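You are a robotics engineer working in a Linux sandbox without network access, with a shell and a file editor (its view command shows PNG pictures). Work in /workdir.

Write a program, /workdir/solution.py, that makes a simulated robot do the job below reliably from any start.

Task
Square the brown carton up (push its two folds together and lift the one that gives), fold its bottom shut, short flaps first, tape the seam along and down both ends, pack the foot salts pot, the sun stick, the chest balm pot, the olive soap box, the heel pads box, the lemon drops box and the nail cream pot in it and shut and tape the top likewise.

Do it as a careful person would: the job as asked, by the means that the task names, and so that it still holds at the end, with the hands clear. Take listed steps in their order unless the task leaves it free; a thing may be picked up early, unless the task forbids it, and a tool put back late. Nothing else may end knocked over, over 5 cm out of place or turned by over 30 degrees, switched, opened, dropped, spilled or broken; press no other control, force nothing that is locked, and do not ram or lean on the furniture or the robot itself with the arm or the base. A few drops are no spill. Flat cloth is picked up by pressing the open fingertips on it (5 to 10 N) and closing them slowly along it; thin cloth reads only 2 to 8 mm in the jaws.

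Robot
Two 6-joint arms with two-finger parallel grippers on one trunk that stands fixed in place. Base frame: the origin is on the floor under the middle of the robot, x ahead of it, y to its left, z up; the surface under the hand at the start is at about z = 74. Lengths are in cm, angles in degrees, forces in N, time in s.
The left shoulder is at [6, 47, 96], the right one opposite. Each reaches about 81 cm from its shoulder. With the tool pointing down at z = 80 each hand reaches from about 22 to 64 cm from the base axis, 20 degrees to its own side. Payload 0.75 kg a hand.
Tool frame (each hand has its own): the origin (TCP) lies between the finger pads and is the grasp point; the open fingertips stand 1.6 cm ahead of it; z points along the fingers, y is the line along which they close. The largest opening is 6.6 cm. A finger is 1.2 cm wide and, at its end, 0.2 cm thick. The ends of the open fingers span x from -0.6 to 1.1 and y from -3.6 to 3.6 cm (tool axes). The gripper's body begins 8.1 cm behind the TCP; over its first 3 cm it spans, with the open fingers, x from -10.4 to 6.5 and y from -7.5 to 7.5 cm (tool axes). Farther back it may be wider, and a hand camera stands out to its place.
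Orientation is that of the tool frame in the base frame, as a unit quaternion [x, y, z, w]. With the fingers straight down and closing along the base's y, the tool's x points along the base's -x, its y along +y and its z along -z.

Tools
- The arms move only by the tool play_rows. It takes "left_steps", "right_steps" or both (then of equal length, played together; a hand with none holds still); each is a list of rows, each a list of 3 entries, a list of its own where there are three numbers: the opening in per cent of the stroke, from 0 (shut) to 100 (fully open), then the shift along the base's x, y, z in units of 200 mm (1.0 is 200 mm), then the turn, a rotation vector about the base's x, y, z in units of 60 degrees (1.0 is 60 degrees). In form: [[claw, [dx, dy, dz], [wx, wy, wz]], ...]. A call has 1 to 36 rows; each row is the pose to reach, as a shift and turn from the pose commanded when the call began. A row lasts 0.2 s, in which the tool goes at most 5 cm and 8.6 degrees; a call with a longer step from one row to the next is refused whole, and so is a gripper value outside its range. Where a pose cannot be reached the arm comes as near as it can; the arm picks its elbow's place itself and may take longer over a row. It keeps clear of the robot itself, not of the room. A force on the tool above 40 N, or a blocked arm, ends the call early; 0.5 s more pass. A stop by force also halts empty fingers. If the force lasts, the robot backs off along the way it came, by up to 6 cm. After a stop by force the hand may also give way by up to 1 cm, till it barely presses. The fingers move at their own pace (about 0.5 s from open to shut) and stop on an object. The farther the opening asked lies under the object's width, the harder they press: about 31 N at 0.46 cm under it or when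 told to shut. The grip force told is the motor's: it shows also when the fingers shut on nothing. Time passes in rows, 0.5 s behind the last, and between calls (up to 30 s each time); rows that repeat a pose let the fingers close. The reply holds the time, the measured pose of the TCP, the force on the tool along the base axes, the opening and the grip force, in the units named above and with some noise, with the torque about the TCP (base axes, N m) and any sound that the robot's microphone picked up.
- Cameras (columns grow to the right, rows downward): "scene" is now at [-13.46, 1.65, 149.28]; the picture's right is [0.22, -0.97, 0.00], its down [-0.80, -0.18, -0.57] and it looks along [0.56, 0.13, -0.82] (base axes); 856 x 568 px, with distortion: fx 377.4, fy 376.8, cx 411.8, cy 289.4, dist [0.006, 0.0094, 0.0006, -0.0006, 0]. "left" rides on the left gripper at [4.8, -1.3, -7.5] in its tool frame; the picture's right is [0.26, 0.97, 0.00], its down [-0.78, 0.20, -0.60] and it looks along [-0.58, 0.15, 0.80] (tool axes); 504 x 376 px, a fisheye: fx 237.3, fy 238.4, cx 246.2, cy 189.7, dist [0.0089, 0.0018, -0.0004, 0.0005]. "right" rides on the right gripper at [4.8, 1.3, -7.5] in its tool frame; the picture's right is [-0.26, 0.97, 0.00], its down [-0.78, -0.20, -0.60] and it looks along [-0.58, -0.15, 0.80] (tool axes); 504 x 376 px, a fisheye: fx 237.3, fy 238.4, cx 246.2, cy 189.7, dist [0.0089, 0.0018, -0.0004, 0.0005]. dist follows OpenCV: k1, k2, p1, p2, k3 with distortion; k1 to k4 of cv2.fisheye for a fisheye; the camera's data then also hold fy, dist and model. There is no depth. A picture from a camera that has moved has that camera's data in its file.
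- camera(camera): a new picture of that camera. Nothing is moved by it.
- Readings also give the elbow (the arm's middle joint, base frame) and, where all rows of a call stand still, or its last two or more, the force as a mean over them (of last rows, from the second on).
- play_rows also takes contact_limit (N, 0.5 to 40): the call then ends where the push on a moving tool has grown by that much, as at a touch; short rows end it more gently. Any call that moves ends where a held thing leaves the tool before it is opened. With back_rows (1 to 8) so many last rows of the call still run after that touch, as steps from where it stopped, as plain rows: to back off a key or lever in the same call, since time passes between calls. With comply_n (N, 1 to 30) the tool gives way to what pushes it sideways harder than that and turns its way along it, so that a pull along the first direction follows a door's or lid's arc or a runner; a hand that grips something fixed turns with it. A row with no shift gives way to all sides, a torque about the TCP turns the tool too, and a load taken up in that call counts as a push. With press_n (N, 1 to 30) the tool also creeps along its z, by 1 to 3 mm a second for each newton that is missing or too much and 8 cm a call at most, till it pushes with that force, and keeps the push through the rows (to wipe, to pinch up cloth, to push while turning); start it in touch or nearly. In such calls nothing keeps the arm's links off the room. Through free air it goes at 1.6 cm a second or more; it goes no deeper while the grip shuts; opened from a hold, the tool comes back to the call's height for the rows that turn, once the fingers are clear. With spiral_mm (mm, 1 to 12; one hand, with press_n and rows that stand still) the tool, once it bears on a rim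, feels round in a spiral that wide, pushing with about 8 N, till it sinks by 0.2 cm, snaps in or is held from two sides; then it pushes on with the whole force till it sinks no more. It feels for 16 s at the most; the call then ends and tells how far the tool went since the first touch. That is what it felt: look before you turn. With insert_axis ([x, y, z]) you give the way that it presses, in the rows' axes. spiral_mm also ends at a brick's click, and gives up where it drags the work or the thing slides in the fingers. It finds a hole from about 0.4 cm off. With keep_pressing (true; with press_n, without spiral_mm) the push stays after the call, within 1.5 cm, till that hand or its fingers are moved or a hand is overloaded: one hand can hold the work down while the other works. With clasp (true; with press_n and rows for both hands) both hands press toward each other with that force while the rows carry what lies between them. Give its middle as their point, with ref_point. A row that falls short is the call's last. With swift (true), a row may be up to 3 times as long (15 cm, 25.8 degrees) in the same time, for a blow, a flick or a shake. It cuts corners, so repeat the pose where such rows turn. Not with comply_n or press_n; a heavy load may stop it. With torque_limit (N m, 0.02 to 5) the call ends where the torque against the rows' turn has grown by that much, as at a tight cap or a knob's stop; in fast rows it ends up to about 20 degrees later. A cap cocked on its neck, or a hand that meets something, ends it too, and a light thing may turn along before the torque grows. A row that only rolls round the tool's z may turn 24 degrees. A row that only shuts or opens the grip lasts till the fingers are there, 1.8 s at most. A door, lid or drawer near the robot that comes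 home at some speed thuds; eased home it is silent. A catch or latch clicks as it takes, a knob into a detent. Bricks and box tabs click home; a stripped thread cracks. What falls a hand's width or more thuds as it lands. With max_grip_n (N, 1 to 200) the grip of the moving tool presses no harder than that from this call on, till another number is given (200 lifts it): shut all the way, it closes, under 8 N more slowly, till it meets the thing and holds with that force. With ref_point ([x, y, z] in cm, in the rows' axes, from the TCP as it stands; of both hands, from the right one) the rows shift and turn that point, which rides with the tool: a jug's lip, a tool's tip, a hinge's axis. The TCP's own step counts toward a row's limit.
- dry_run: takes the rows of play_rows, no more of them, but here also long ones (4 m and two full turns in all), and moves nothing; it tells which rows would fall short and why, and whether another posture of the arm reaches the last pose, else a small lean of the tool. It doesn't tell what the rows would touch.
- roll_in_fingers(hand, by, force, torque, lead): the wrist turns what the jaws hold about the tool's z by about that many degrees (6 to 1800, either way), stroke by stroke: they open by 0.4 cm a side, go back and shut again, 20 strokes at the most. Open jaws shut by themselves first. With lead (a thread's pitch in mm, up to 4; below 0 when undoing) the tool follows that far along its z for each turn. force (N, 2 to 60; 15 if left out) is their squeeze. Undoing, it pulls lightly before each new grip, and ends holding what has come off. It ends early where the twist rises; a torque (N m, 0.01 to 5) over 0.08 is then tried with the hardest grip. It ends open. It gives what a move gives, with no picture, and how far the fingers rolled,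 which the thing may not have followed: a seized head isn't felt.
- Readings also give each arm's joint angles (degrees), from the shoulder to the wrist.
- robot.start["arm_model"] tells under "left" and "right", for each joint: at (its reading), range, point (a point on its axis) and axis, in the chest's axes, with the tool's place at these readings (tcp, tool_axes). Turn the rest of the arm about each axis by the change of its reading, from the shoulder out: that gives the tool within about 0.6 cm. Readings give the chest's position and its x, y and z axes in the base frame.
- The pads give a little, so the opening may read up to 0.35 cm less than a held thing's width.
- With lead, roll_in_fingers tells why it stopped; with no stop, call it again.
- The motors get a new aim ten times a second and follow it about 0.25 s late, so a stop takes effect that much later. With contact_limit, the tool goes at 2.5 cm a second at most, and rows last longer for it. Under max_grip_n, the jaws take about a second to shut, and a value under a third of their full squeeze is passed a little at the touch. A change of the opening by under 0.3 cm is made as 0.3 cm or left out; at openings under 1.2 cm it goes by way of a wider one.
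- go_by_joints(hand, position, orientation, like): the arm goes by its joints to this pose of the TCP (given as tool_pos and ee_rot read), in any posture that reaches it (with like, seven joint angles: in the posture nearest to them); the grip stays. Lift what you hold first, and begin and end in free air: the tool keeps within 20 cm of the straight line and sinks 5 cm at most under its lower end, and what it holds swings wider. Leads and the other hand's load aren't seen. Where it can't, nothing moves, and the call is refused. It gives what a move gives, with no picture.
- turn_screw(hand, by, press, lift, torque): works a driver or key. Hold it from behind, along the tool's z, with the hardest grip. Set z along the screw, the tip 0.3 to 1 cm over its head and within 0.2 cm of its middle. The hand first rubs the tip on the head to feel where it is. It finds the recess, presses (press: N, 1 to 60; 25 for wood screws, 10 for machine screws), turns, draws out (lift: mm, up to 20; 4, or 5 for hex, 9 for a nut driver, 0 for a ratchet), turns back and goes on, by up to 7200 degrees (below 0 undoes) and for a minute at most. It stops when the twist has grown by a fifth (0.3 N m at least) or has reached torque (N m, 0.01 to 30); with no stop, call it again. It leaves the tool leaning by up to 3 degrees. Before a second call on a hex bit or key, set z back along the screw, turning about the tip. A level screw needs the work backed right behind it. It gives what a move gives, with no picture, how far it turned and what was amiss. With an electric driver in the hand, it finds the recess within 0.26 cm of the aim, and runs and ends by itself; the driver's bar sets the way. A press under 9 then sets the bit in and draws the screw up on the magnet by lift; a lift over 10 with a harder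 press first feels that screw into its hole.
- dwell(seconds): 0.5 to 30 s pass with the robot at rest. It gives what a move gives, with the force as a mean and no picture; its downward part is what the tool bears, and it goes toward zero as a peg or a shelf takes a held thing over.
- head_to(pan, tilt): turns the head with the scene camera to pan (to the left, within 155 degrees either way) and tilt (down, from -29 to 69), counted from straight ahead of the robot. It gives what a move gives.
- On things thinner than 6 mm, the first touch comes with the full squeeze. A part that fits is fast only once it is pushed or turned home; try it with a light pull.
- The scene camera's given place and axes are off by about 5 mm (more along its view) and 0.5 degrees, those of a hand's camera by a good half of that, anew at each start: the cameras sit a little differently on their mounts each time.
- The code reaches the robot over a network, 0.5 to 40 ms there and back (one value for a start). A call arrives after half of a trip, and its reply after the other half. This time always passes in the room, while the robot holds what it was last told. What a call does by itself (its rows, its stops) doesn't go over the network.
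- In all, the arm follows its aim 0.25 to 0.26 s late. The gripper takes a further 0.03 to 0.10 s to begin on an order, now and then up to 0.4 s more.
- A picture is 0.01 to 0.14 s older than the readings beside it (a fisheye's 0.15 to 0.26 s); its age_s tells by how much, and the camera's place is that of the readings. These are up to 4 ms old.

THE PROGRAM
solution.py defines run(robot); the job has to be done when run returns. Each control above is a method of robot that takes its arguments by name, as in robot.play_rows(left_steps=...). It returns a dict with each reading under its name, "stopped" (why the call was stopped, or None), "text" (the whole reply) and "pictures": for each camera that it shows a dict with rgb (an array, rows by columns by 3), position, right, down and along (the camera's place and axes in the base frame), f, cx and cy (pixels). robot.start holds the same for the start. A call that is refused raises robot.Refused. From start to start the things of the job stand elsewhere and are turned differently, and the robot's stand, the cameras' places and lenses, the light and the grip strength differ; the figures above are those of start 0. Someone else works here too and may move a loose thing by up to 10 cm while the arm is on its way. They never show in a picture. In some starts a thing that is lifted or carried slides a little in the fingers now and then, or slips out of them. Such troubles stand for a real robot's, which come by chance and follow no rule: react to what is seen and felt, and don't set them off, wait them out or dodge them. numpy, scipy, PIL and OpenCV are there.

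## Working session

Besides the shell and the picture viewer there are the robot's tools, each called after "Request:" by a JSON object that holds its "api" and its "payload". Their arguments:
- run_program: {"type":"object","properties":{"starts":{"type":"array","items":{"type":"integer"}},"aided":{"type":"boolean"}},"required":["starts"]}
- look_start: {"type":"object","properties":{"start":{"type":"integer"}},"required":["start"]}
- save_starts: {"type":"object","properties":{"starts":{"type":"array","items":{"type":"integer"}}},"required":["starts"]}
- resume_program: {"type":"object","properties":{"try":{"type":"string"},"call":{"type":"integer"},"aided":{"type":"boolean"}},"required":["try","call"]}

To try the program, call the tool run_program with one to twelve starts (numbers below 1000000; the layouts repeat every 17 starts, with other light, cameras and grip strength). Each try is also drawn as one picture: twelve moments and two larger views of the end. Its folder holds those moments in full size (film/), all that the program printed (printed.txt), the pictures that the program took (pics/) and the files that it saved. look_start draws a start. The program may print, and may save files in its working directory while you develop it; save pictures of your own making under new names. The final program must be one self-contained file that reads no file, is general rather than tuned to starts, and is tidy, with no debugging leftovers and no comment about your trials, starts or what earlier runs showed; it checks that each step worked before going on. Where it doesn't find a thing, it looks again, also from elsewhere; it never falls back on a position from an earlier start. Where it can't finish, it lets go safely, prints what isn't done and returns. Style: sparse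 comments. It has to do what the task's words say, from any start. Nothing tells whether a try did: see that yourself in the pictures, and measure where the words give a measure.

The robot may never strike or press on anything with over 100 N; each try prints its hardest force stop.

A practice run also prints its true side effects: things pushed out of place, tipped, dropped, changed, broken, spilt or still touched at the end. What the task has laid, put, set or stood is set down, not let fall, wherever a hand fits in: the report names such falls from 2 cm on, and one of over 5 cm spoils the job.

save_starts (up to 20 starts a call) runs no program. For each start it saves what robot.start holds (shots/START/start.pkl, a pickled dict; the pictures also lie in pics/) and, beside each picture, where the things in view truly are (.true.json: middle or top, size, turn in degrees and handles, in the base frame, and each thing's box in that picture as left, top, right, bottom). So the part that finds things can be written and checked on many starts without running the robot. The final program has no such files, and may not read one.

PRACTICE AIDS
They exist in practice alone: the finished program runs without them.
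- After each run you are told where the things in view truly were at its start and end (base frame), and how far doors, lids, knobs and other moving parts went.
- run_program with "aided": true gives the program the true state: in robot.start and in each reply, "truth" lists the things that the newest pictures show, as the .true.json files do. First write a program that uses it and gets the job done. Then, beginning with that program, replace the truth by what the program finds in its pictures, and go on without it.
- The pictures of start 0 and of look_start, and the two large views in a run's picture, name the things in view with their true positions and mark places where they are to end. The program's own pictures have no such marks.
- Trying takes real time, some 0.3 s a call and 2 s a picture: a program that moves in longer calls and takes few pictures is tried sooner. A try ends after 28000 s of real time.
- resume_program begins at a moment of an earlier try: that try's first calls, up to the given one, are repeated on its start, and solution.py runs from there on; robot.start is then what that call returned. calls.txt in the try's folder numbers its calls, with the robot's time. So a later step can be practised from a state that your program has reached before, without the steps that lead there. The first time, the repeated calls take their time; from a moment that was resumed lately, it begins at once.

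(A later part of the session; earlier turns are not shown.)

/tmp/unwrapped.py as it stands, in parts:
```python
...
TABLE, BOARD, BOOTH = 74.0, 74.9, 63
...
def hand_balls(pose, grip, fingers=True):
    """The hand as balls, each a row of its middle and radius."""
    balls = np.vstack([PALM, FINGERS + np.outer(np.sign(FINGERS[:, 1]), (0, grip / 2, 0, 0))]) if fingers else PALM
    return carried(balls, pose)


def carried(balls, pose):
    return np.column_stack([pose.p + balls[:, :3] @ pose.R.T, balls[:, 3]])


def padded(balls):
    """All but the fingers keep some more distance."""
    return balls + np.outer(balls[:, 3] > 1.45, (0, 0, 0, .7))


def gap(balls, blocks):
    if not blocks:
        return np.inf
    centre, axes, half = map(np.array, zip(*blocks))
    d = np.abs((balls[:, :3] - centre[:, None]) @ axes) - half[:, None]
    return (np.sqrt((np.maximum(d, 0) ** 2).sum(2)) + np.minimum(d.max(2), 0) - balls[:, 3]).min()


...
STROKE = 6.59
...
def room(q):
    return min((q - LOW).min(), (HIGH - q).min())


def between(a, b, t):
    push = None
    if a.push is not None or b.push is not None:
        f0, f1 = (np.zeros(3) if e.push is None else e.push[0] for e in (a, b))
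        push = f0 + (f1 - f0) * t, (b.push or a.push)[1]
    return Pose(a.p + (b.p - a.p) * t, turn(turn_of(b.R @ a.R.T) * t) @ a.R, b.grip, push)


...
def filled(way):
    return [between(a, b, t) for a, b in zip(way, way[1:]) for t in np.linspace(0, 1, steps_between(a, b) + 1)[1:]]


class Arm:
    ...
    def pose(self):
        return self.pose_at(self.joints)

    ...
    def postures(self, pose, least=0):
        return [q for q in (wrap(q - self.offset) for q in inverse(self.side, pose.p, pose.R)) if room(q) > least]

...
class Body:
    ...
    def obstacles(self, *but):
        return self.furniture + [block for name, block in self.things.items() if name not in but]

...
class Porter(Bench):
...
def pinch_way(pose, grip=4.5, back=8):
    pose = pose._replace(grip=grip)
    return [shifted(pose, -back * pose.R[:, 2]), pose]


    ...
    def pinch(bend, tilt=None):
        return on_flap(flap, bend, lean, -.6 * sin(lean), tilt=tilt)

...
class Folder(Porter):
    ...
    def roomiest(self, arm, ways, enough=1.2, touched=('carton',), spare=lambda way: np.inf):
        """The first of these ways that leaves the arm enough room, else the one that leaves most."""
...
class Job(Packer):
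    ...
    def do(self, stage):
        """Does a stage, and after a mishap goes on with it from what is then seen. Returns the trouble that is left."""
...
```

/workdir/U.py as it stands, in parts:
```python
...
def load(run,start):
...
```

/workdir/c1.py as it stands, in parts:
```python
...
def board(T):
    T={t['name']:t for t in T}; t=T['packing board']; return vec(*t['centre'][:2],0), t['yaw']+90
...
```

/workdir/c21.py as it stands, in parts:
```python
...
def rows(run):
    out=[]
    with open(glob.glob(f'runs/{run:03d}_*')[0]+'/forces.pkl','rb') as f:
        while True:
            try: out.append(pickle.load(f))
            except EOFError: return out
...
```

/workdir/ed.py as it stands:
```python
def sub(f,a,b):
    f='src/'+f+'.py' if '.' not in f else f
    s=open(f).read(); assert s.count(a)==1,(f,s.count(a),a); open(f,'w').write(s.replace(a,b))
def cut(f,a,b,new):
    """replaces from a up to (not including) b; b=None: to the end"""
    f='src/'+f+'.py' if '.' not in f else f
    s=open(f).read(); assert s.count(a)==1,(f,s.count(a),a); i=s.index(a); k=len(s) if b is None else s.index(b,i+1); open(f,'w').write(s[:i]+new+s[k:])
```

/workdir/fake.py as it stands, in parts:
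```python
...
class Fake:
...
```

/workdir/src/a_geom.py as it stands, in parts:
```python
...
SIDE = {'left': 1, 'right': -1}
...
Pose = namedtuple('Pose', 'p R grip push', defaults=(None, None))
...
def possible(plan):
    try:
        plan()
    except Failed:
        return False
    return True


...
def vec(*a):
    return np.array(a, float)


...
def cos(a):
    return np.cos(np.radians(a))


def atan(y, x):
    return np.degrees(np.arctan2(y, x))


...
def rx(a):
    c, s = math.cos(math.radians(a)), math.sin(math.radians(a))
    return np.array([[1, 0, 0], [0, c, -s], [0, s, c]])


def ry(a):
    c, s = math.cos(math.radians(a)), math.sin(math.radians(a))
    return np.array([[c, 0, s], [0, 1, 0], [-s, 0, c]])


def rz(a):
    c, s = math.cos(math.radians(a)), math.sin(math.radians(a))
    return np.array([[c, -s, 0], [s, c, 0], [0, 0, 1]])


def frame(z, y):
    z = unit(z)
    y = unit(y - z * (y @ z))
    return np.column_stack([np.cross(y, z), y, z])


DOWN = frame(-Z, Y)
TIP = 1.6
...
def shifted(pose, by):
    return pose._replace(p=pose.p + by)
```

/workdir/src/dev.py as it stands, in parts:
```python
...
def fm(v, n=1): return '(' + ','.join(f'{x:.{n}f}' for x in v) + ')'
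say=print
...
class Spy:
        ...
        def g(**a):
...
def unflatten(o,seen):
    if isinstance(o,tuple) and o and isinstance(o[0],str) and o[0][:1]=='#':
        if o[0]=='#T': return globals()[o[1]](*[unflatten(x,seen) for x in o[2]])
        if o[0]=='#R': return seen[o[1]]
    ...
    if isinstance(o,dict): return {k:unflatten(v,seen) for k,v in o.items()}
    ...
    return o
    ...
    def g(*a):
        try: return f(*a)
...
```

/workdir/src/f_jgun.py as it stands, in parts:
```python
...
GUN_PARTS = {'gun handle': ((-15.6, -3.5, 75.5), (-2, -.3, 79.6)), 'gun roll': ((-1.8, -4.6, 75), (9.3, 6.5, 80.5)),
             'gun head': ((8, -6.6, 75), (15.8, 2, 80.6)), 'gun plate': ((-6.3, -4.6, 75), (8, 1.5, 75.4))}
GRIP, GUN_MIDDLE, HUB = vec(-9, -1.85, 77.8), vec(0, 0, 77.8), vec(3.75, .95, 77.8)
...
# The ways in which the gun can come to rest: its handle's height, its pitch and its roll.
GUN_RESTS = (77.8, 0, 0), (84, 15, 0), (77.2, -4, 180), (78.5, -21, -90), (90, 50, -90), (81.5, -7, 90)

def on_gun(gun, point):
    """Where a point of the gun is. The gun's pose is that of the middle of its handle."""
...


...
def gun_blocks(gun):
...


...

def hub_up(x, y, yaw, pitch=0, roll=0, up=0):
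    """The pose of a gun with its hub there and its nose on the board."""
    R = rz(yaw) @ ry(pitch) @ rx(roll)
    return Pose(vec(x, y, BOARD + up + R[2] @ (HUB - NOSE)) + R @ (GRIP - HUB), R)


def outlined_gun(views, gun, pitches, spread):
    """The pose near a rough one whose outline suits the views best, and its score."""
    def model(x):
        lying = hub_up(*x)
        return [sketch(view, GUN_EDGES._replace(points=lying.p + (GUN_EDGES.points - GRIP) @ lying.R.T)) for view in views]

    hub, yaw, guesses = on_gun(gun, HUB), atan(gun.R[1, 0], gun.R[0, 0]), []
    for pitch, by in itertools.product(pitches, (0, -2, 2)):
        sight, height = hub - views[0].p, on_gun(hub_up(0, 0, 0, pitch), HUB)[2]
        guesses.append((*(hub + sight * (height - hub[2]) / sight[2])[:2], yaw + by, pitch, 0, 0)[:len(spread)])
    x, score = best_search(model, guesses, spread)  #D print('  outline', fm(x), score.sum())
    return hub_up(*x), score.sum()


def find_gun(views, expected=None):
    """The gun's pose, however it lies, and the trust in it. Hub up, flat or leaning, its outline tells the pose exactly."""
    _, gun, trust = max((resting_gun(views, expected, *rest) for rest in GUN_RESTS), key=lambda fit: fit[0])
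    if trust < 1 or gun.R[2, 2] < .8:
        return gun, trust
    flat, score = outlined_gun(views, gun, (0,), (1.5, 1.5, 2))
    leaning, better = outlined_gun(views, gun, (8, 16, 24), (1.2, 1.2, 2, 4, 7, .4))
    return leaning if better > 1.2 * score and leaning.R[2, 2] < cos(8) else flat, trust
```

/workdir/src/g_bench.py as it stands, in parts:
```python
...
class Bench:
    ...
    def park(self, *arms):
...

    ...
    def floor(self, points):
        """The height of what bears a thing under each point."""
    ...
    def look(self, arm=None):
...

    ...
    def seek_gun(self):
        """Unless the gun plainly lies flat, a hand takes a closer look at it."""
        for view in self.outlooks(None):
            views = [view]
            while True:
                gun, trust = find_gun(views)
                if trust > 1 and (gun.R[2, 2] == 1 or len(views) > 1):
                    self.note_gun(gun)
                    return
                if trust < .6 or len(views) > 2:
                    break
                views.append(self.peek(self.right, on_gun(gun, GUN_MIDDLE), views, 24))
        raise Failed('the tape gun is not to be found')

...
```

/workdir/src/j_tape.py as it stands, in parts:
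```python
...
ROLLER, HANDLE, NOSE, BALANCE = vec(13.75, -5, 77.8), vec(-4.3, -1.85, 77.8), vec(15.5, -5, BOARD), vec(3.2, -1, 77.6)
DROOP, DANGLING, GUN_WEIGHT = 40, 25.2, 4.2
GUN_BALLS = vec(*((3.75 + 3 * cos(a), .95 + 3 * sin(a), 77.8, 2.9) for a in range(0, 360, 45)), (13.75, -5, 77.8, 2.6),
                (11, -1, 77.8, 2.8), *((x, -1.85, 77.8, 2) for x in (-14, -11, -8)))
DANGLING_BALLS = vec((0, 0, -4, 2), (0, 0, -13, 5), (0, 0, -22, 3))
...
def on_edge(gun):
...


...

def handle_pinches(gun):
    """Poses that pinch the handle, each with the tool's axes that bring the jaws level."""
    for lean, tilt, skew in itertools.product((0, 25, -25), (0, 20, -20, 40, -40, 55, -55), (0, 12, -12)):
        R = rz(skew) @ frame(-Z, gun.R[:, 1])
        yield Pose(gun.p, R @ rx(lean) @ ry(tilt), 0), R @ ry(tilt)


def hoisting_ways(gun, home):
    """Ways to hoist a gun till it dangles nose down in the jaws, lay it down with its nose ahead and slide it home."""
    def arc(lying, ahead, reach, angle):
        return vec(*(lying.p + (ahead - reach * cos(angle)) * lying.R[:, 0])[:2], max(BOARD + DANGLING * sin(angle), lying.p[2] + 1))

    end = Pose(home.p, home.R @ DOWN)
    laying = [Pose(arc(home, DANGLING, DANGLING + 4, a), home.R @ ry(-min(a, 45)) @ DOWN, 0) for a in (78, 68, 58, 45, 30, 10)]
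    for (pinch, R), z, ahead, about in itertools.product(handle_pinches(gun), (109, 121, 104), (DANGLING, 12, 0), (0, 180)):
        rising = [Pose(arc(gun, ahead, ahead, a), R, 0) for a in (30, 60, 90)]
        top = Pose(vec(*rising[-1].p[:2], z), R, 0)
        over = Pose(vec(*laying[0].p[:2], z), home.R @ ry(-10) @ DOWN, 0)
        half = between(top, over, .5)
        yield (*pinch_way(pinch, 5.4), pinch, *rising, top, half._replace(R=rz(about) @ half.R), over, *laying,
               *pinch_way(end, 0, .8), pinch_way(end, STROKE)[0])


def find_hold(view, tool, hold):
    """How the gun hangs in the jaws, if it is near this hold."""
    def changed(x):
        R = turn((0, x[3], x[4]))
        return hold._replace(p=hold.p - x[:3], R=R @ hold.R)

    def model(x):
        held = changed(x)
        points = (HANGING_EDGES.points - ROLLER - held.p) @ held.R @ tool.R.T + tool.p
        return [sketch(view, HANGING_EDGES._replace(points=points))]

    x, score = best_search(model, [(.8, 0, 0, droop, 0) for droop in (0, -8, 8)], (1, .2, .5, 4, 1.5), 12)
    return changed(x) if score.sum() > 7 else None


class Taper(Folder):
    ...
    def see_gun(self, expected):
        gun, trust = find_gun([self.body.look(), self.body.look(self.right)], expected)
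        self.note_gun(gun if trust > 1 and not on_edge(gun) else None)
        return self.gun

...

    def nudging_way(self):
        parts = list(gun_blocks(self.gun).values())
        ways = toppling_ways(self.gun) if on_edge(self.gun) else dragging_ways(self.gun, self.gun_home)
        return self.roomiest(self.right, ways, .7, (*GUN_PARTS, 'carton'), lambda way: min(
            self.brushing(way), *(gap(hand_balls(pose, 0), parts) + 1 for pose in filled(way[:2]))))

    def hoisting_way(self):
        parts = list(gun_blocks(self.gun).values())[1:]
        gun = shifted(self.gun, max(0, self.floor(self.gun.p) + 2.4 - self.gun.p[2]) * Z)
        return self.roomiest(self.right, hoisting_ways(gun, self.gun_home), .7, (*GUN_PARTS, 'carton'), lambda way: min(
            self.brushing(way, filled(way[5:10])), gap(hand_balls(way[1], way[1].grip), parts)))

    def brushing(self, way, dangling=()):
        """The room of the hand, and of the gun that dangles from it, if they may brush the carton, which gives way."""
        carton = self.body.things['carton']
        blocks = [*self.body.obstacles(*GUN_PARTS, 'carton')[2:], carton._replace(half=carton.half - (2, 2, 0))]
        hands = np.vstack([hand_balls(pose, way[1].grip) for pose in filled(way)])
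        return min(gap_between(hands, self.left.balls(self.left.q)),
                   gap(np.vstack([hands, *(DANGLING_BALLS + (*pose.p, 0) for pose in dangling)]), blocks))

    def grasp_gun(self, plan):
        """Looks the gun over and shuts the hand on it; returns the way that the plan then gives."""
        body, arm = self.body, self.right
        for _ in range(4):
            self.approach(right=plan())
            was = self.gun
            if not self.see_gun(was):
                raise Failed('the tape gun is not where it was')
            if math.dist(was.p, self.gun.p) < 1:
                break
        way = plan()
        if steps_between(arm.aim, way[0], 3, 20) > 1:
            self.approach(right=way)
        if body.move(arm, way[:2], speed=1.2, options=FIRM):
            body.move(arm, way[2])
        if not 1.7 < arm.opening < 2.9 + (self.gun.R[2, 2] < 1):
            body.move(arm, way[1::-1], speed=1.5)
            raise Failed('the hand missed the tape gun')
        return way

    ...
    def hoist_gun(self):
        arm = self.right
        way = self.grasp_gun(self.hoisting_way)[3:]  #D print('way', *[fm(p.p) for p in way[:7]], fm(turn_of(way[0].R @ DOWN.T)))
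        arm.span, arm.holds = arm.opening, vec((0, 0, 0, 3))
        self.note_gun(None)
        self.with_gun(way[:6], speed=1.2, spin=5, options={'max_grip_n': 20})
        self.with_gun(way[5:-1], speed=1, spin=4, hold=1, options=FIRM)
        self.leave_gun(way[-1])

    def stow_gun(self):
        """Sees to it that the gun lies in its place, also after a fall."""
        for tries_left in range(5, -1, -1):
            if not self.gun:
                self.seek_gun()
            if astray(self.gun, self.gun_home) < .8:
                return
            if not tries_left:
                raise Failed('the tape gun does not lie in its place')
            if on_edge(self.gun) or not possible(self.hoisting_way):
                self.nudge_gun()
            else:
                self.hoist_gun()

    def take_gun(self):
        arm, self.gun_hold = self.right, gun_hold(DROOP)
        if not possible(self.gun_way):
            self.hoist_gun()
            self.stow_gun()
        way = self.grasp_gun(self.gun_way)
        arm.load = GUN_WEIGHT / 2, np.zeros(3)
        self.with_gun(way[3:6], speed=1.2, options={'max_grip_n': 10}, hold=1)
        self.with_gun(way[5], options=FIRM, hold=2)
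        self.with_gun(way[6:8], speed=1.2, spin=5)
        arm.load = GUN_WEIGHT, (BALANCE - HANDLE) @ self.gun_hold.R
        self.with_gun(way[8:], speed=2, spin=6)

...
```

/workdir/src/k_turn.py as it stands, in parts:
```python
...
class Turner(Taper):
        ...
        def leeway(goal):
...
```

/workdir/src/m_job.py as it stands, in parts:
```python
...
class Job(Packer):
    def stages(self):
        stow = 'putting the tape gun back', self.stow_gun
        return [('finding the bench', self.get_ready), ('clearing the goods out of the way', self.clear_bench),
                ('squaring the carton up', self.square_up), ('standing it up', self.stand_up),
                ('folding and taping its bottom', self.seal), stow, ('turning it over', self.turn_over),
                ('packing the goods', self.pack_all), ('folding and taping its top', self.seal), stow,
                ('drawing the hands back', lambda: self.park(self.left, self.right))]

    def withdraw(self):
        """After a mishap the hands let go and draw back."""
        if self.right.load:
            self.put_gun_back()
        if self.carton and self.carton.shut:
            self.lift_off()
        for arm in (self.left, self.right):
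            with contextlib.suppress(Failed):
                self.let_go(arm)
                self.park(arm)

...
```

View /workdir/v/a.png

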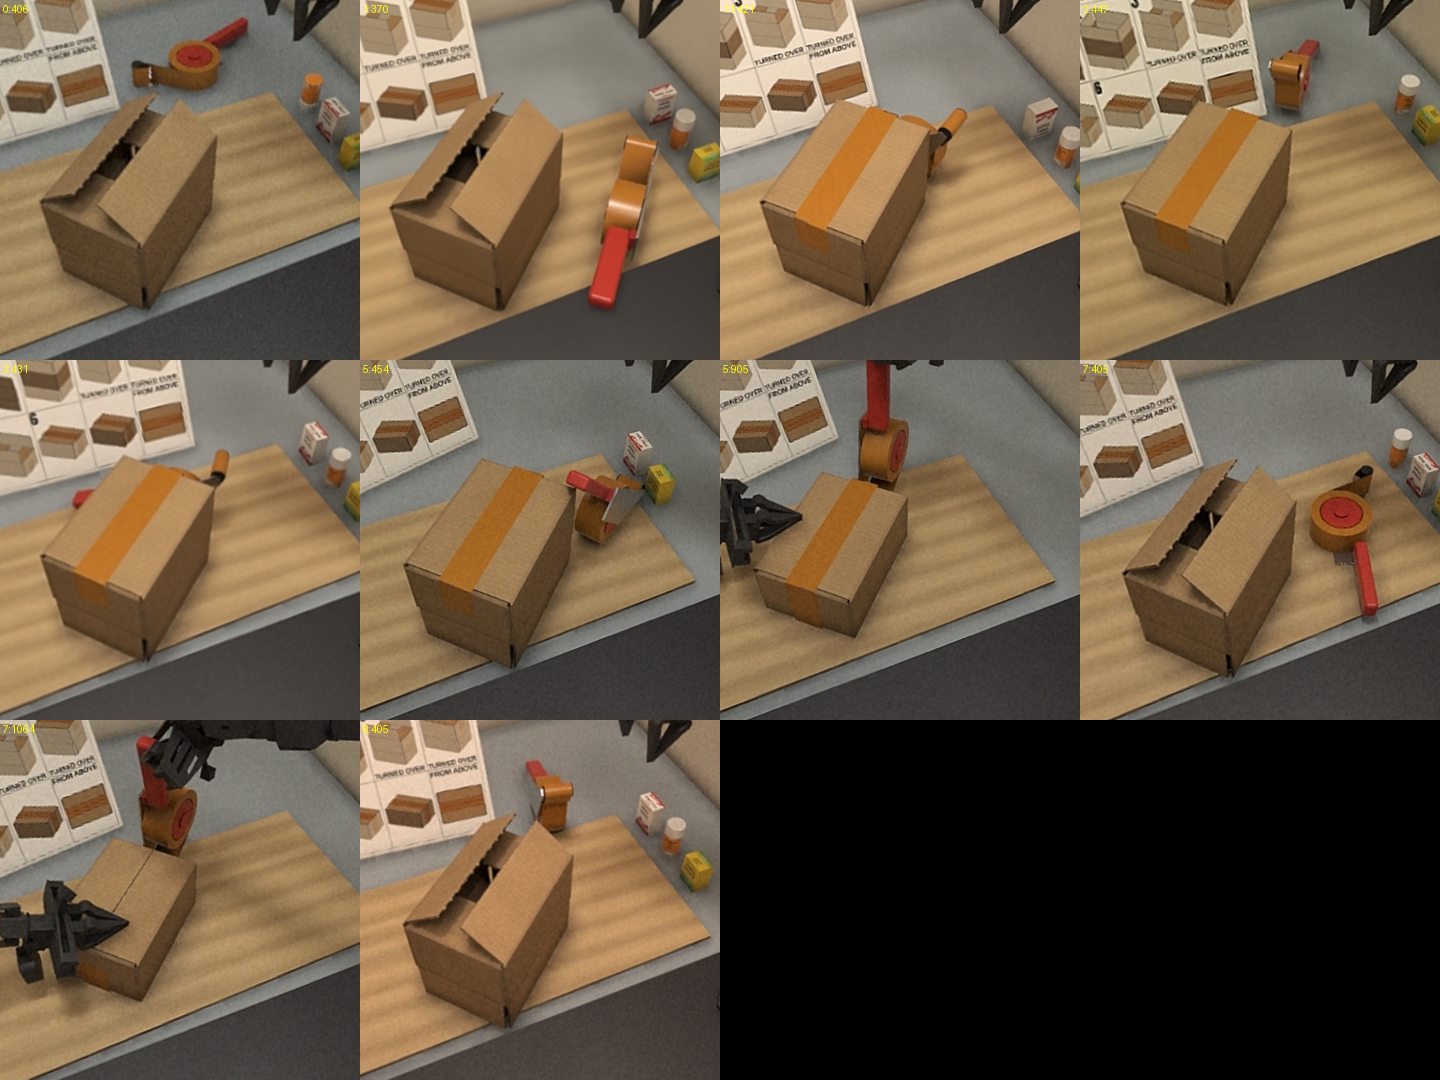

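```bash
cd /workdir && python - <<'E'
from ed import *
cut('j_tape','def handle_pinches(gun):','def find_hold(','''def handle_pinches(gun):
    """Poses that pinch the handle by its sides, or by its top and bottom."""
    across = np.cross(Z, gun.R[:, 0])
    for lean, tilt, skew, k in itertools.product((0, 22, -22, 38, -38), (0, 20, -20, 40, -40, 55, -55), (0, 14, -14), (1, -1)):
        R = rz(skew) @ frame(-Z, k * across) @ rx(lean) @ ry(tilt)
        if max(R[:, 1] @ gun.R) > cos(41):
            yield Pose(gun.p, R, 0)


def laying_way(home, edgewise):
    """Lays a dangling gun down with its nose ahead and slides it home. One that is held edgewise is tipped onto its plate."""
    way = []
    for pitch, lean in (78, 0), (68, 0), (58, 0), (45, 0), (30, 10), (10, 30), (0, 45):
        F = home.R @ rx(lean * edgewise)
        balls = carried(GUN_BALLS - (*GRIP, 0), Pose(0, F @ ry(pitch) @ rx(-90 * edgewise)))
        place = home.p + home.R @ (DANGLING - (DANGLING + 4 * (pitch > 0)) * cos(pitch), 3 * edgewise, 0)
        way.append(Pose(vec(*place[:2], BOARD + max(balls[:, 3] - balls[:, 2])), F @ ry(-min(pitch, 45)) @ DOWN, 0))
    return [*way, pinch_way(way[-1], STROKE)[0]]


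def hoisting_ways(pinch, gun, home):
    """Ways to hoist the gun from a pinch till it dangles nose down in the jaws, and to lay it home."""
    laying = laying_way(home, np.argmax(pinch.R[:, 1] @ gun.R) == 2)
    nose = (on_gun(gun, NOSE) - gun.p) * (1, 1, 0)
    for z, share, about in itertools.product((109, 121, 104), (1, .5, 0), (0, 180)):
        rising = [Pose(vec(*(gun.p + nose * share * part)[:2], max(BOARD + DANGLING * up, gun.p[2] + 4)), pinch.R, 0)
                  for part, up in ((.13, .5), (.5, .9), (1, 1))]
        top = Pose(vec(*rising[-1].p[:2], z), pinch.R, 0)
        over = Pose(vec(*laying[0].p[:2] - (6, 0), z), home.R @ ry(5) @ DOWN, 0)
        half = between(top, over, .5)
        yield *pinch_way(pinch, 5.4), pinch, *rising, top, half._replace(R=rz(about) @ frame(-Z, half.R[:, 1])), over, *laying


def dangling_balls(pose):
    return carried(DANGLING_BALLS, Pose(pose.p, frame(Z - pose.R[2, 1] * pose.R[:, 1], pose.R[:, 1])))


''')
cut('j_tape','    def hoisting_way(self):','    def brushing(','''    def hoisting_way(self):
        parts, touched = list(gun_blocks(self.gun).values())[1:], (*GUN_PARTS, 'carton')
        gun = shifted(self.gun, max(0, self.floor(self.gun.p) + 2.4 - self.gun.p[2]) * Z)
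        ways = (way for pinch in handle_pinches(gun) if gap(hand_balls(pinch, 5.4), parts) > .3
                and self.leeway(self.right, pinch_way(pinch, 5.4), self.body.obstacles(*touched), 0) > 0
                for way in hoisting_ways(pinch, gun, self.gun_home))
        return self.roomiest(self.right, ways, .5, touched, lambda way: self.brushing(way, filled(way[5:10])))

''')
sub('j_tape','''*(DANGLING_BALLS + (*pose.p, 0) for pose in dangling)]''','''*map(dangling_balls, dangling)]''')
sub('j_tape','def grasp_gun(self, plan):','def grasp_gun(self, plan, thickest):')
sub('j_tape','arm.opening < 2.9 + (self.gun.R[2, 2] < 1):','arm.opening < thickest:')
sub('j_tape','self.grasp_gun(self.hoisting_way)','self.grasp_gun(self.hoisting_way, 3.9)')
sub('j_tape','self.grasp_gun(self.gun_way)','self.grasp_gun(self.gun_way, 2.9)')
sub('j_tape','''            if on_edge(self.gun) or not possible(self.hoisting_way):''','''            if self.free_to_topple() or not possible(self.hoisting_way):''')
sub('j_tape','''    def nudging_way(self):''','''    def free_to_topple(self):
        fallen = carried(GUN_BALLS - (*GRIP + 8 * Z, 0), self.gun)
        fallen[:, 2] = BOARD + 3
        return on_edge(self.gun) and gap(fallen, self.body.obstacles(*GUN_PARTS)[2:]) > 0

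    def nudging_way(self):''')
sub('g_bench','''        """Unless the gun plainly lies flat, a hand takes a closer look at it."""''','''        """Unless the gun plainly lies flat and has not been moved yet, a hand takes a closer look at it."""''')
sub('g_bench','(gun.R[2, 2] == 1 or len(views) > 1)','(len(views) > 1 or (gun.R[2, 2] == 1 and not self.gun_home))')
sub('g_bench','find_gun(views)','find_gun(views, self.floor)')
sub('j_tape','self.body.look(self.right)], expected)','self.body.look(self.right)], self.floor, expected)')
sub('f_jgun','(81.5, -7, 90)','(81.5, -7, 90), (78, -12, -55), (80, 0, 55)')
sub('f_jgun','def outlined_gun(views, gun, pitches, spread):','def outlined_gun(views, gun, floor, pitches, spread):')
sub('f_jgun','''def hub_up(x, y, yaw, pitch=0, roll=0, up=0):
    """The pose of a gun with its hub there and its nose on the board."""''','''def hub_up(floor, x, y, yaw, pitch=0, roll=0, up=0):
    """The pose of a gun with its hub there and its nose on that floor."""''')
sub('f_jgun','vec(x, y, BOARD + up','vec(x, y, floor + up')
sub('f_jgun','lying = hub_up(*x)','lying = hub_up(floor, *x)')
sub('f_jgun','return hub_up(*x)','return hub_up(floor, *x)')
sub('f_jgun','hub_up(0, 0, 0, pitch)','hub_up(floor, 0, 0, 0, pitch)')
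sub('f_jgun','def find_gun(views, expected=None):','def find_gun(views, floor, expected=None):')
sub('f_jgun','''    flat, score = outlined_gun(views, gun, (0,)''','''    height = min(BOARD, floor(on_gun(gun, HUB)))
    flat, score = outlined_gun(views, gun, height, (0,)''')
sub('f_jgun','outlined_gun(views, gun, (8,','outlined_gun(views, gun, height, (8,')
E
cat > c89.py <<'E'
from L import *
from fake import Fake
import sys
from multiprocessing import Pool
def one(f):
    j=unflatten(pickle.load(open(f,'rb'))[1],{}); b=j.body; b.robot=Fake({h:b.arms[h].joints for h in SIDE}); g=j.gun
    if not j.gun_home: return
    t=time.process_time(); s=f'{f[5:]} {fm(g.p,0)} {fm(Rotation.from_matrix(g.R).as_euler("ZYX",True),0)} free={j.free_to_topple()*1} nudge={possible(j.nudging_way)*1} '
    try: w=j.hoisting_way(); s+=f'hoist z{fm(w[1].R[:,2],1)} top{fm(w[6].p,0)}'
    except Failed: s+='NO HOIST'
    return s+f' {time.process_time()-t:.0f}s'
F=[f for d in sorted(glob.glob(f'runs/{sys.argv[1]}_*')) for f in sorted(glob.glob(d+'/ck_g*.pkl'),key=lambda f:int(re.findall(r'\d+',f)[-1]))[1:4]]
if __name__=='__main__':
    with Pool(2) as p: say(*filter(None,p.map(one,F,1)),sep='\n')
E
python c89.py 150
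```

```text
150_start0/ck_g427.pkl (77,-49,78) (109,0,0) free=0 nudge=1 NO HOIST 1s
150_start0/ck_g435.pkl (71,-48,78) (110,0,0) free=0 nudge=1 hoist z(0.5,-0.1,-0.9) top(69,-36,104) 1s
150_start0/ck_g444.pkl (71,-48,78) (111,0,0) free=0 nudge=1 hoist z(0.5,-0.1,-0.9) top(68,-36,104) 1s
150_start1/ck_g394.pkl (20,-26,82) (-42,-9,94) free=1 nudge=1 NO HOIST 0s
150_start1/ck_g404.pkl (20,-26,83) (-41,-9,94) free=1 nudge=1 NO HOIST 0s
150_start1/ck_g414.pkl (20,-26,83) (-42,-11,94) free=1 nudge=1 NO HOIST 0s
150_start11/ck_g453.pkl (54,-20,77) (-159,-16,-81) free=0 nudge=0 NO HOIST 1s
150_start2/ck_g464.pkl (71,-46,77) (138,-21,-83) free=0 nudge=1 NO HOIST 0s
150_start2/ck_g472.pkl (73,-41,78) (118,0,0) free=0 nudge=0 hoist z(0.6,0.1,-0.8) top(73,-41,104) 1s
150_start3/ck_g463.pkl (52,-14,77) (-161,1,172) free=0 nudge=0 NO HOIST 0s
150_start5/ck_g471.pkl (38,-30,91) (-59,49,-88) free=1 nudge=1 hoist z(0.0,0.0,-1.0) top(42,-39,109) 0s
150_start5/ck_g478.pkl (24,-37,78) (-18,0,0) free=0 nudge=1 hoist z(-0.3,0.1,-0.9) top(35,-42,109) 1s
150_start5/ck_g941.pkl (57,-28,78) (-165,-25,-95) free=0 nudge=1 hoist z(0.0,0.0,-1.0) top(37,-31,109) 0s
150_start7/ck_g426.pkl (29,-35,78) (-22,0,0) free=0 nudge=1 hoist z(0.0,0.0,-1.0) top(51,-47,109) 0s
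150_start8/ck_g429.pkl (76,-37,78) (165,-23,-81) free=0 nudge=1 NO HOIST 0s
150_start8/ck_g437.pkl (76,-32,78) (148,0,0) free=0 nudge=1 NO HOIST 0s
150_start8/ck_g446.pkl (75,-34,78) (138,0,0) free=0 nudge=1 hoist z(0.6,0.2,-0.7) top(59,-15,104) 0s
```

```bash
cd /workdir && python - <<'E'
from ed import *
cut('j_tape','    def free_to_topple(self):','    def nudging_way(self):','''    def free_to_topple(self):
        p, R = self.gun[:2]
        fallen = Pose(vec(*(p - (8.8 - 2.3 * R[2, 1]) * R[:, 2])[:2], GRIP[2]), rz(atan(R[1, 0], R[0, 0])))
        return on_edge(self.gun) and gap(carried(GUN_BALLS - (*GRIP, 0), fallen), self.body.obstacles(*GUN_PARTS)[2:]) > 0

''')
E
cat > c90.py <<'E'
from L import *
from fake import Fake
import sys
for f in sys.argv[1:]:
    j=unflatten(pickle.load(open('runs/'+f+'.pkl','rb'))[1],{}); b=j.body; b.robot=Fake({h:b.arms[h].joints for h in SIDE}); g=j.gun
    parts=list(gun_blocks(g).values())[1:]; T=(*GUN_PARTS,'carton'); B=b.obstacles(*T); rows=[]
    for P in handle_pinches(g):
        w=pinch_way(P,5.4); q=max(j.right.postures(P,-99),key=room,default=None)
        if q is None: continue
        G=[gap(padded(j.right.balls(q,5.4)),[x]) for x in B]
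        r=(gap(hand_balls(P,5.4),parts),min(G),room(q)/6,j.brushing(w),j.leeway(j.right,w,B,0)); rows.append((min(r[:4]),r,P,(['board','table','plat','f','f','w','w']+[n for n in b.things if n not in T])[np.argmin(G)]))
    rows.sort(key=lambda r:-r[0]); say(f,len(rows))
    for _,r,P,n in rows[:3]:
        W=list(hoisting_ways(P,g,j.gun_home)); o=max(((j.brushing(w,filled(w[5:10])),j.leeway(j.right,w,B,0)) for w in W),key=min)
        say('  parts,obst,room,brush,lee',fm(r),n,'z',fm(P.R[:,2]),'way',fm(o))
E
python c90.py 150_start1/ck_g394 150_start11/ck_g453 150_start3/ck_g463 150_start2/ck_g464 150_start8/ck_g429 150_start8/ck_g437 150_start0/ck_g427
```

```text
150_start1/ck_g394 84
  parts,obst,room,brush,lee (2.5,-0.7,8.8,-0.7,-1.0) plat z (0.1,-0.5,-0.9) way (-0.7,-1.0)
  parts,obst,room,brush,lee (1.5,-0.8,7.6,-0.8,-1.0) plat z (0.3,-0.6,-0.7) way (-0.8,-1.0)
  parts,obst,room,brush,lee (0.8,-0.9,9.0,-0.9,-1.0) plat z (-0.2,-0.3,-0.9) way (-0.9,-1.0)
150_start11/ck_g453 48
  parts,obst,room,brush,lee (0.8,0.6,3.4,3.7,0.6) table z (-0.0,0.4,-0.9) way (-0.6,-1.0)
  parts,obst,room,brush,lee (0.3,0.6,2.7,5.1,0.6) table z (-0.1,0.4,-0.9) way (-0.6,-1.0)
  parts,obst,room,brush,lee (1.5,0.2,0.1,3.0,-1.0) board z (-0.4,0.3,-0.9) way (-0.9,-1.0)
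150_start3/ck_g463 49
  parts,obst,room,brush,lee (0.9,-0.5,2.5,0.2,-1.0) board z (-0.1,0.4,-0.9) way (0.2,-1.0)
  parts,obst,room,brush,lee (0.5,-0.5,1.8,1.4,-1.0) board z (-0.2,0.3,-0.9) way (-0.3,-1.0)
  parts,obst,room,brush,lee (1.2,-0.6,-0.2,1.0,-1.0) board z (-0.4,0.3,-0.9) way (-0.9,-1.0)
150_start2/ck_g464 23
  parts,obst,room,brush,lee (0.5,0.3,0.5,7.9,-1.0) table z (0.3,0.2,-0.9) way (1.3,-1.0)
  parts,obst,room,brush,lee (-0.4,0.3,2.0,8.9,0.3) table z (0.5,0.2,-0.9) way (-0.0,0.3)
  parts,obst,room,brush,lee (-0.6,0.4,2.9,7.0,0.4) table z (0.7,-0.0,-0.7) way (1.3,0.4)
150_start8/ck_g429 16
  parts,obst,room,brush,lee (-0.8,1.0,1.0,8.7,1.0) table z (0.6,0.3,-0.7) way (3.3,-1.0)
  parts,obst,room,brush,lee (-2.1,1.9,0.8,5.5,0.8) table z (0.6,-0.0,-0.8) way (3.3,0.8)
  parts,obst,room,brush,lee (-2.5,-1.1,1.5,7.6,-1.0) board z (0.8,0.2,-0.5) way (1.5,-1.0)
150_start8/ck_g437 13
  parts,obst,room,brush,lee (1.0,0.7,-0.0,4.6,-1.0) table z (0.6,0.3,-0.7) way (1.5,-1.0)
  parts,obst,room,brush,lee (-0.6,0.7,0.4,3.6,-1.0) table z (0.7,0.2,-0.7) way (1.7,-1.0)
  parts,obst,room,brush,lee (-1.7,-0.6,-0.0,0.1,-1.0) sheet z (0.7,-0.1,-0.7) way (0.1,-1.0)
150_start0/ck_g427 10
  parts,obst,room,brush,lee (1.4,0.7,0.9,7.2,0.7) table z (0.7,0.0,-0.7) way (3.8,-1.0)
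  parts,obst,room,brush,lee (1.0,0.7,0.8,8.1,0.7) table z (0.7,-0.1,-0.7) way (3.8,-1.0)
  parts,obst,room,brush,lee (1.0,0.8,0.4,8.0,-1.0) table z (0.6,0.0,-0.8) way (-0.8,-1.0)
```

```bash
cd /workdir && python - <<'E'
from ed import *
cut('j_tape','def handle_pinches(gun):','def dangling_balls(','''def handle_pinches(gun, floor):
    """Poses that pinch the handle by its sides, or by its top and bottom; the plainest come first."""
    rng, across = np.random.default_rng(0), np.cross(Z, gun.R[:, 0])
    for spread, k in itertools.product(np.linspace(0, 1, 1200) ** .25, (1, -1)):
        along, lean, tilt, skew = rng.uniform(-spread, spread, 4) * (4, 45, 65, 18)
        p, R = gun.p + along * gun.R[:, 0], rz(skew) @ frame(-Z, k * across) @ rx(lean) @ ry(tilt)
        if max(R[:, 1] @ gun.R) > cos(43):
            yield Pose(vec(*p[:2], max(p[2], floor + .6 + np.abs(R[2]) @ (.6, 3, TIP))), R, 0)


def laying_way(home, along, edgewise):
    """Lays a dangling gun down with its nose ahead and slides it home. One that is held edgewise is tipped onto its plate."""
    way = []
    for pitch, lean in (78, 0), (68, 0), (58, 0), (45, 0), (30, 10), (10, 30), (0, 45):
        F = home.R @ rx(lean * edgewise)
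        balls = carried(GUN_BALLS - (*GRIP + along * X, 0), Pose(0, F @ ry(pitch) @ rx(-90 * edgewise)))
        place = home.p + home.R @ (DANGLING - (DANGLING - along + 4 * (pitch > 0)) * cos(pitch), 3 * edgewise, 0)
        way.append(Pose(vec(*place[:2], BOARD + max(balls[:, 3] - balls[:, 2])), F @ ry(-min(pitch, 45)) @ DOWN, 0))
    return [*way, pinch_way(way[-1], STROKE)[0]]


def hoisting_ways(pinch, gun, home):
    """Ways to hoist the gun from a pinch till it dangles nose down in the jaws, and to lay it home."""
    along = (pinch.p - gun.p) @ gun.R[:, 0]
    laying = laying_way(home, along, np.argmax(pinch.R[:, 1] @ gun.R) == 2)
    nose, length = (on_gun(gun, NOSE) - pinch.p)[:2], DANGLING - along
    for high, share, pull, about in itertools.product((9, 21, 4), (1, .5, 0), (0, 6), (0, 180)):
        rising = [Pose(vec(*pinch.p[:2] + (nose * share - (pull, 0)) * part, max(BOARD + length * up, gun.p[2] + 4)), pinch.R, 0)
                  for part, up in ((.13, .5), (.5, .9), (1, 1))]
        top = shifted(rising[-1], high * Z)
        over = Pose(vec(*laying[0].p[:2] - (6, 0), top.p[2]), home.R @ ry(5) @ DOWN, 0)
        half = between(top, over, .5)
        yield *pinch_way(pinch, 5.4), pinch, *rising, top, half._replace(R=rz(about) @ frame(-Z, half.R[:, 1])), over, *laying


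''')
sub('j_tape','''        gun = shifted(self.gun, max(0, self.floor(self.gun.p) + 2.4 - self.gun.p[2]) * Z)
        ways = (way for pinch in handle_pinches(gun) if''','''        ways = (way for pinch in handle_pinches(self.gun, self.floor(self.gun.p)) if''')
sub('j_tape','hoisting_ways(pinch, gun, self.gun_home)','hoisting_ways(pinch, self.gun, self.gun_home)')
sub('c90.py','handle_pinches(g)','handle_pinches(g,j.floor(g.p))')
E
python c89.py 150
```

```text
150_start0/ck_g427.pkl (77,-49,78) (109,0,0) free=0 nudge=1 hoist z(0.6,-0.1,-0.8) top(69,-37,104) 1s
150_start0/ck_g435.pkl (71,-48,78) (110,0,0) free=0 nudge=1 hoist z(0.4,-0.2,-0.9) top(60,-24,104) 1s
150_start0/ck_g444.pkl (71,-48,78) (111,0,0) free=0 nudge=1 hoist z(0.3,-0.2,-0.9) top(59,-24,105) 1s
150_start1/ck_g394.pkl (20,-26,82) (-42,-9,94) free=0 nudge=1 hoist z(-0.1,-0.5,-0.9) top(40,-40,107) 2s
150_start1/ck_g404.pkl (20,-26,83) (-41,-9,94) free=0 nudge=1 hoist z(-0.1,-0.5,-0.9) top(40,-40,107) 1s
150_start1/ck_g414.pkl (20,-26,83) (-42,-11,94) free=0 nudge=1 hoist z(-0.1,-0.5,-0.9) top(35,-40,107) 1s
150_start11/ck_g453.pkl (54,-20,77) (-159,-16,-81) free=0 nudge=0 hoist z(-0.1,0.7,-0.7) top(26,-25,107) 54s
150_start2/ck_g464.pkl (71,-46,77) (138,-21,-83) free=0 nudge=1 hoist z(0.6,0.3,-0.8) top(66,-46,110) 2s
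150_start2/ck_g472.pkl (73,-41,78) (118,0,0) free=0 nudge=0 hoist z(0.6,0.1,-0.8) top(69,-44,107) 1s
150_start3/ck_g463.pkl (52,-14,77) (-161,1,172) free=0 nudge=0 hoist z(0.2,0.7,-0.7) top(55,-13,108) 84s
150_start5/ck_g471.pkl (38,-30,91) (-59,49,-88) free=0 nudge=1 hoist z(0.0,0.0,-1.0) top(39,-48,109) 0s
150_start5/ck_g478.pkl (24,-37,78) (-18,0,0) free=0 nudge=1 hoist z(-0.2,-0.1,-1.0) top(40,-47,109) 1s
150_start5/ck_g941.pkl (57,-28,78) (-165,-25,-95) free=0 nudge=1 hoist z(0.1,-0.1,-1.0) top(37,-31,110) 0s
150_start7/ck_g426.pkl (29,-35,78) (-22,0,0) free=0 nudge=1 hoist z(0.0,0.0,-1.0) top(51,-47,109) 0s
150_start8/ck_g429.pkl (76,-37,78) (165,-23,-81) free=0 nudge=1 NO HOIST 0s
150_start8/ck_g437.pkl (76,-32,78) (148,0,0) free=0 nudge=1 NO HOIST 0s
150_start8/ck_g446.pkl (75,-34,78) (138,0,0) free=0 nudge=1 hoist z(0.6,0.0,-0.8) top(59,-15,108) 0s
```

```bash
cd /workdir && python - <<'E'
from ed import *
sub('j_tape','self.roomiest(self.right, ways, .5, touched,','self.roomiest(self.right, ways, .2, touched,')
cut('m_job',"        stow = 'putting","    def withdraw",'''        return [('finding the bench', self.get_ready), ('clearing the goods out of the way', self.clear_bench),
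                ('squaring the carton up', self.square_up), ('standing it up', self.stand_up),
                ('folding and taping its bottom', self.seal), ('putting the tape gun by', lambda: self.do(self.stow_gun)),
                ('turning the carton over', self.turn_over), ('packing the goods', self.pack_all),
                ('folding and taping the top', self.seal), ('putting the tape gun back', self.stow_gun),
                ('drawing the hands back', lambda: self.park(self.left, self.right))]

''')
E
grep -A400 "DROP 1060" runs/150_start7/log.txt | grep -vE "^  |free rows" | cut -c1-150 | head -40; grep -B3 -A12 "missed the lemon" runs/150_start7/log.txt | grep -vE "^  " | cut -c1-130
```

```text
DROP 1060 (53.8,-24.8,102.7)
1064 (-14.5, -4.2, 15) read(2.8,-14.6,0.0) true(-0.0,-13.6,-8.7) lean9 side-2 droop35 box(0.3,0.3) bt=90 ft=90 lt=90
1068 (-11.8, -3, 15, 9) read(-6.1,-10.8,-10.2) true(-22.2,-12.5,-7.3) lean20 side-44 droop2 box(0.3,0.3) bt=90 ft=90 lt=90
1070 (-12.5, 1, 15, 3) read(-5.0,-10.3,-6.4) true(-17.8,-10.7,-7.3) lean13 side-36 droop13 box(0.3,0.3) bt=90 ft=90 lt=90
1072 (-3, 1.8, 30, 3, 8) read(-6.0,-8.9,-4.3) true(-12.7,-17.4,-3.8) lean55 side-21 droop29 box(0.3,0.4) bt=90 ft=90 lt=90
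hold [-1.05  0.31  1.04] [0.01 5.95 0.41]
1078 landed read(-19.7,-36.3,-16.3) true(-9.8,-42.9,-5.9) lean88 side42 droop3 box(0.3,0.4) bt=90 ft=90 lt=90
1082 gun (41.2,-48.2,77.8) (1,0,0) astray 1.33 true [40.7, -47.8, 77.8] [50.0, -45.9, 77.8] 1.0 0
1090 seen (41.9,-12.7,43.4,0.8,90.0,90.0,90.0,90.0) 82 | a=90 bt=49 ft=52 lt=87 rb=90 rt=87 C[47.4, -7.1, 80.1] y-46.0 t90
[False] [0 0 0 0 0 0 0 0 0 0 0 0 0]
1104 seen (41.9,-12.7,43.6,0.8,51.3,96.2,50.9,91.1) 91 | a=90 bt=49 ft=52 lt=87 rb=90 rt=87 C[47.4, -7.1, 80.1] y-46.0 t90
1109 gun (40.5,-48.0,77.8) (-1,0,0) astray 1.21 true [40.7, -47.8, 77.8] [50.0, -45.9, 77.8] 1.0 0
way (42.1,-48.1,87.5) (46.5,-48.1,96.7) (52.5,-48.3,100.1) (52.5,-48.3,109.0) (53.1,-47.9,109.0) (53.7,-47.5,109.0) (53.7,-47.5,99.5) (0.0,0.0,-1.2)
1118 gun (34.7,-47.8,77.8) (0,0,0) astray 0.03 true [34.8, -47.4, 77.8] [44.1, -45.4, 77.8] 1.0 0
1128 arc l(-0.3,-0.1,1.2)o6.4 r(0.9,-0.9,1.3)o6.2 a=90 bb=90 bt=44 ft=51 lt=99 rb=90 rt=87 C[46.6, -5.9, 80.1] y-48.0 t90
1130 roll l(0.9,0.5,0.2)o4.2 r(0.7,-0.7,0.2)o4.0 a=90 bb=90 bt=59 ft=51 lt=98 rb=90 rt=88 C[46.5, -6.0, 80.1] y-48.0 t90
1132 left out l(-0.1,0.1,0.0)o6.6 r(0.7,-0.7,0.2)o4.0 a=90 bb=90 bt=58 ft=51 lt=88 rb=90 rt=87 C[46.4, -5.9, 80.1] y-48.0 t90
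1138 seen (40.8,-11.2,42.1,0.8,51.9,89.0,58.9,92.3) 79 | a=90 bb=90 bt=58 ft=51 lt=88 rb=90 rt=87 C[46.4, -5.9, 80.1] y-48.0 t90
1143 creased l(-1.1,-0.3,-0.7)o0.0 r(0.7,-0.6,0.2)o4.0 a=90 bb=90 bt=58 ft=90 lt=90 rt=90 C[46.4, -5.9, 80.1] y-48.0 t90
1145 swept l(0.1,-0.1,-0.3)o0.0 r(0.7,-0.6,0.2)o4.0 a=90 bb=90 bt=58 ft=53 lt=88 rt=87 C[46.4, -5.8, 80.1] y-48.0 t90
refit (40.8,-11.2,42.2,0.5,53.2,88.0,61.7,95.0) a=90 bb=90 bt=58 ft=53 lt=88 rt=87 C[46.4, -5.8, 80.1] y-48.0 t90
1149 across l(0.1,-0.1,1.1)o0.0 r(0.7,-0.6,0.2)o4.0 a=90 bb=90 bt=64 ft=65 lt=88 rb=90 rt=88 C[46.4, -5.8, 80.1] y-48.0 t90
1151 right out l(0.0,-0.1,1.0)o0.0 r(-0.1,0.3,-0.5)o6.6 a=90 bb=90 bt=66 ft=66 lt=88 rb=90 rt=88 C[46.4, -5.8, 80.1] y-48.0 t90
1154 lowered l(-0.1,-0.1,-0.0)o0.0 r(-0.1,0.3,-0.3)o6.6 a=90 bb=90 bt=90 ft=90 lt=90 rt=90 C[46.4, -5.8, 80.1] y-48.0 t90
1156 down l(-0.1,-0.1,0.0)o0.0 r(-0.1,0.3,-0.2)o6.6 a=90 bb=90 bt=90 ft=90 lt=90 rt=90 C[46.4, -5.8, 80.1] y-48.0 t90
1160 seen (40.7,-11.3,41.9,0.5,90.0,90.0,90.0,90.0) 62 | a=90 bb=90 bt=90 ft=90 lt=90 rt=90 C[46.4, -5.8, 80.1] y-48.0 t90
gapes -1.0619676719535258
1166 gun (34.9,-47.8,77.8) (-0,0,0) astray 0.08 true [34.8, -47.3, 77.8] [44.1, -45.4, 77.8] 1.0 0
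1173 ready read(0.2,-18.1,0.9) true(1.3,-17.7,0.2) lean8 side3 droop43 box(0.3,0.4) bt=90 ft=90 lt=90
hold [-1.48  0.04  0.4 ] [ 0.   -3.36 -0.95]
steepest 68
1178 (-14.5, -4.2, 15) read(-0.1,-14.4,-4.0) true(-0.8,-13.7,-3.3) lean15 side-0 droop43 box(0.3,0.4) bt=90 ft=90 lt=90
1182 (-11.8, -3, 15, 9) read(-0.1,-10.9,-3.8) true(-0.7,-12.8,-3.0) lean20 side-1 droop43 box(0.3,0.4) bt=90 ft=90 lt=90 rip
1184 (-12.5, 1, 15, 3) read(0.1,-11.5,0.8) true(0.3,-11.7,1.3) lean16 side2 droop45 box(0.3,0.4) bt=90 ft=90 lt=90 rip
1186 (-3, 1.8, 30, 3, 8) read(-0.2,-2.3,1.2) true(-0.6,-2.8,1.8) lean32 side1 droop44 box(0.3,0.4) bt=90 ft=90 lt=90 rip rip
1189 (12.6, 1.5, 48, 3, 8) read(-1.3,15.6,-1.3) true(-1.9,16.6,-1.8) lean40 side-0 droop45 box(0.3,0.4) bt=90 ft=90 lt=90 rip rip rip rip
1191 (14.6, -1.6, 68) read(0.3,14.6,-1.2) true(-0.4,15.4,-2.1) lean66 side1 droop44 box(0.3,0.4) bt=90 ft=90 lt=90
STOP 1192 stopped in row 3 (right hand): the force on the tool passed its limit at 40 N (the readings are from after the stop); the commanded pose is 
STOP 1194 stopped in row 3 (right hand): the force on the tool passed its limit at 40 N (the readings are from after the stop) (hand on the robot's bo
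Traceback (most recent call last):
681 carton (41.0,-11.9,46.8,0.0,-43.8,1.5,-47.8,-1.2) 0 [40.8, -11.5, 75.7] -43.0
690 nail True 1.03 (44.4,-8.8,78.1) seen (-0.0,0.1,-0.1) tilt0 true (0.0,0.8,-0.4) tilt0
695 lemo True 2.06 (37.6,-58.7,76.8) seen (0.1,-0.1,-0.2) tilt0 true (0.4,0.3,0.0) tilt0
Once more: the hand missed the lemon drops box.
706 inspect lemo True (31.3,-62.7,77.0) tilt0 [30.9, -62.4, 77.0] 0
711 lemo True 2.05 (30.7,-62.7,76.9) seen (-0.4,0.4,-0.1) tilt0 true (-0.2,0.7,0.0) tilt0
718 hold lemo 1.33 o4.4 (-0.1,0.0,0.2) tilt0 true (0.5,-0.4,-0.3) tilt0
719 carton (42.0,-13.2,44.6,0.0,-42.9,1.7,-48.2,-2.3) 0 [41.8, -12.9, 75.7] -46.0
726 lemo True 1.41 (43.9,-20.3,78.4) seen (0.0,0.0,-0.3) tilt0 true (0.3,0.7,-0.1) tilt0
731 heel True 1.02 (45.7,-58.4,77.4) seen (0.2,-0.1,-0.1) tilt0 true (0.9,0.2,0.0) tilt0
737 hold heel 0.62 o2.7 (0.5,0.0,0.7) tilt0 true (-0.2,-0.6,0.6) tilt2
738 carton (42.0,-13.2,44.5,0.0,-42.6,2.7,-48.7,-1.8) 0 [41.8, -12.9, 75.7] -46.0
747 heel False 0.17 (34.6,-11.2,79.1) seen (0.0,-0.7,-0.1) tilt0 true (0.1,0.6,-0.1) tilt0
754 foot True 1.18 (42.5,35.3,78.6) seen (0.3,0.1,-0.0) tilt0 true (0.0,0.8,-0.1) tilt0
760 hold foot 0.60 o4.3 (0.0,0.0,0.0) tilt1 true (0.7,0.2,0.2) tilt1
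772 foot True 1.33 (28.0,9.0,78.7) seen (0.2,-0.2,0.0) tilt0 true (-0.2,0.4,-0.1) tilt0
```

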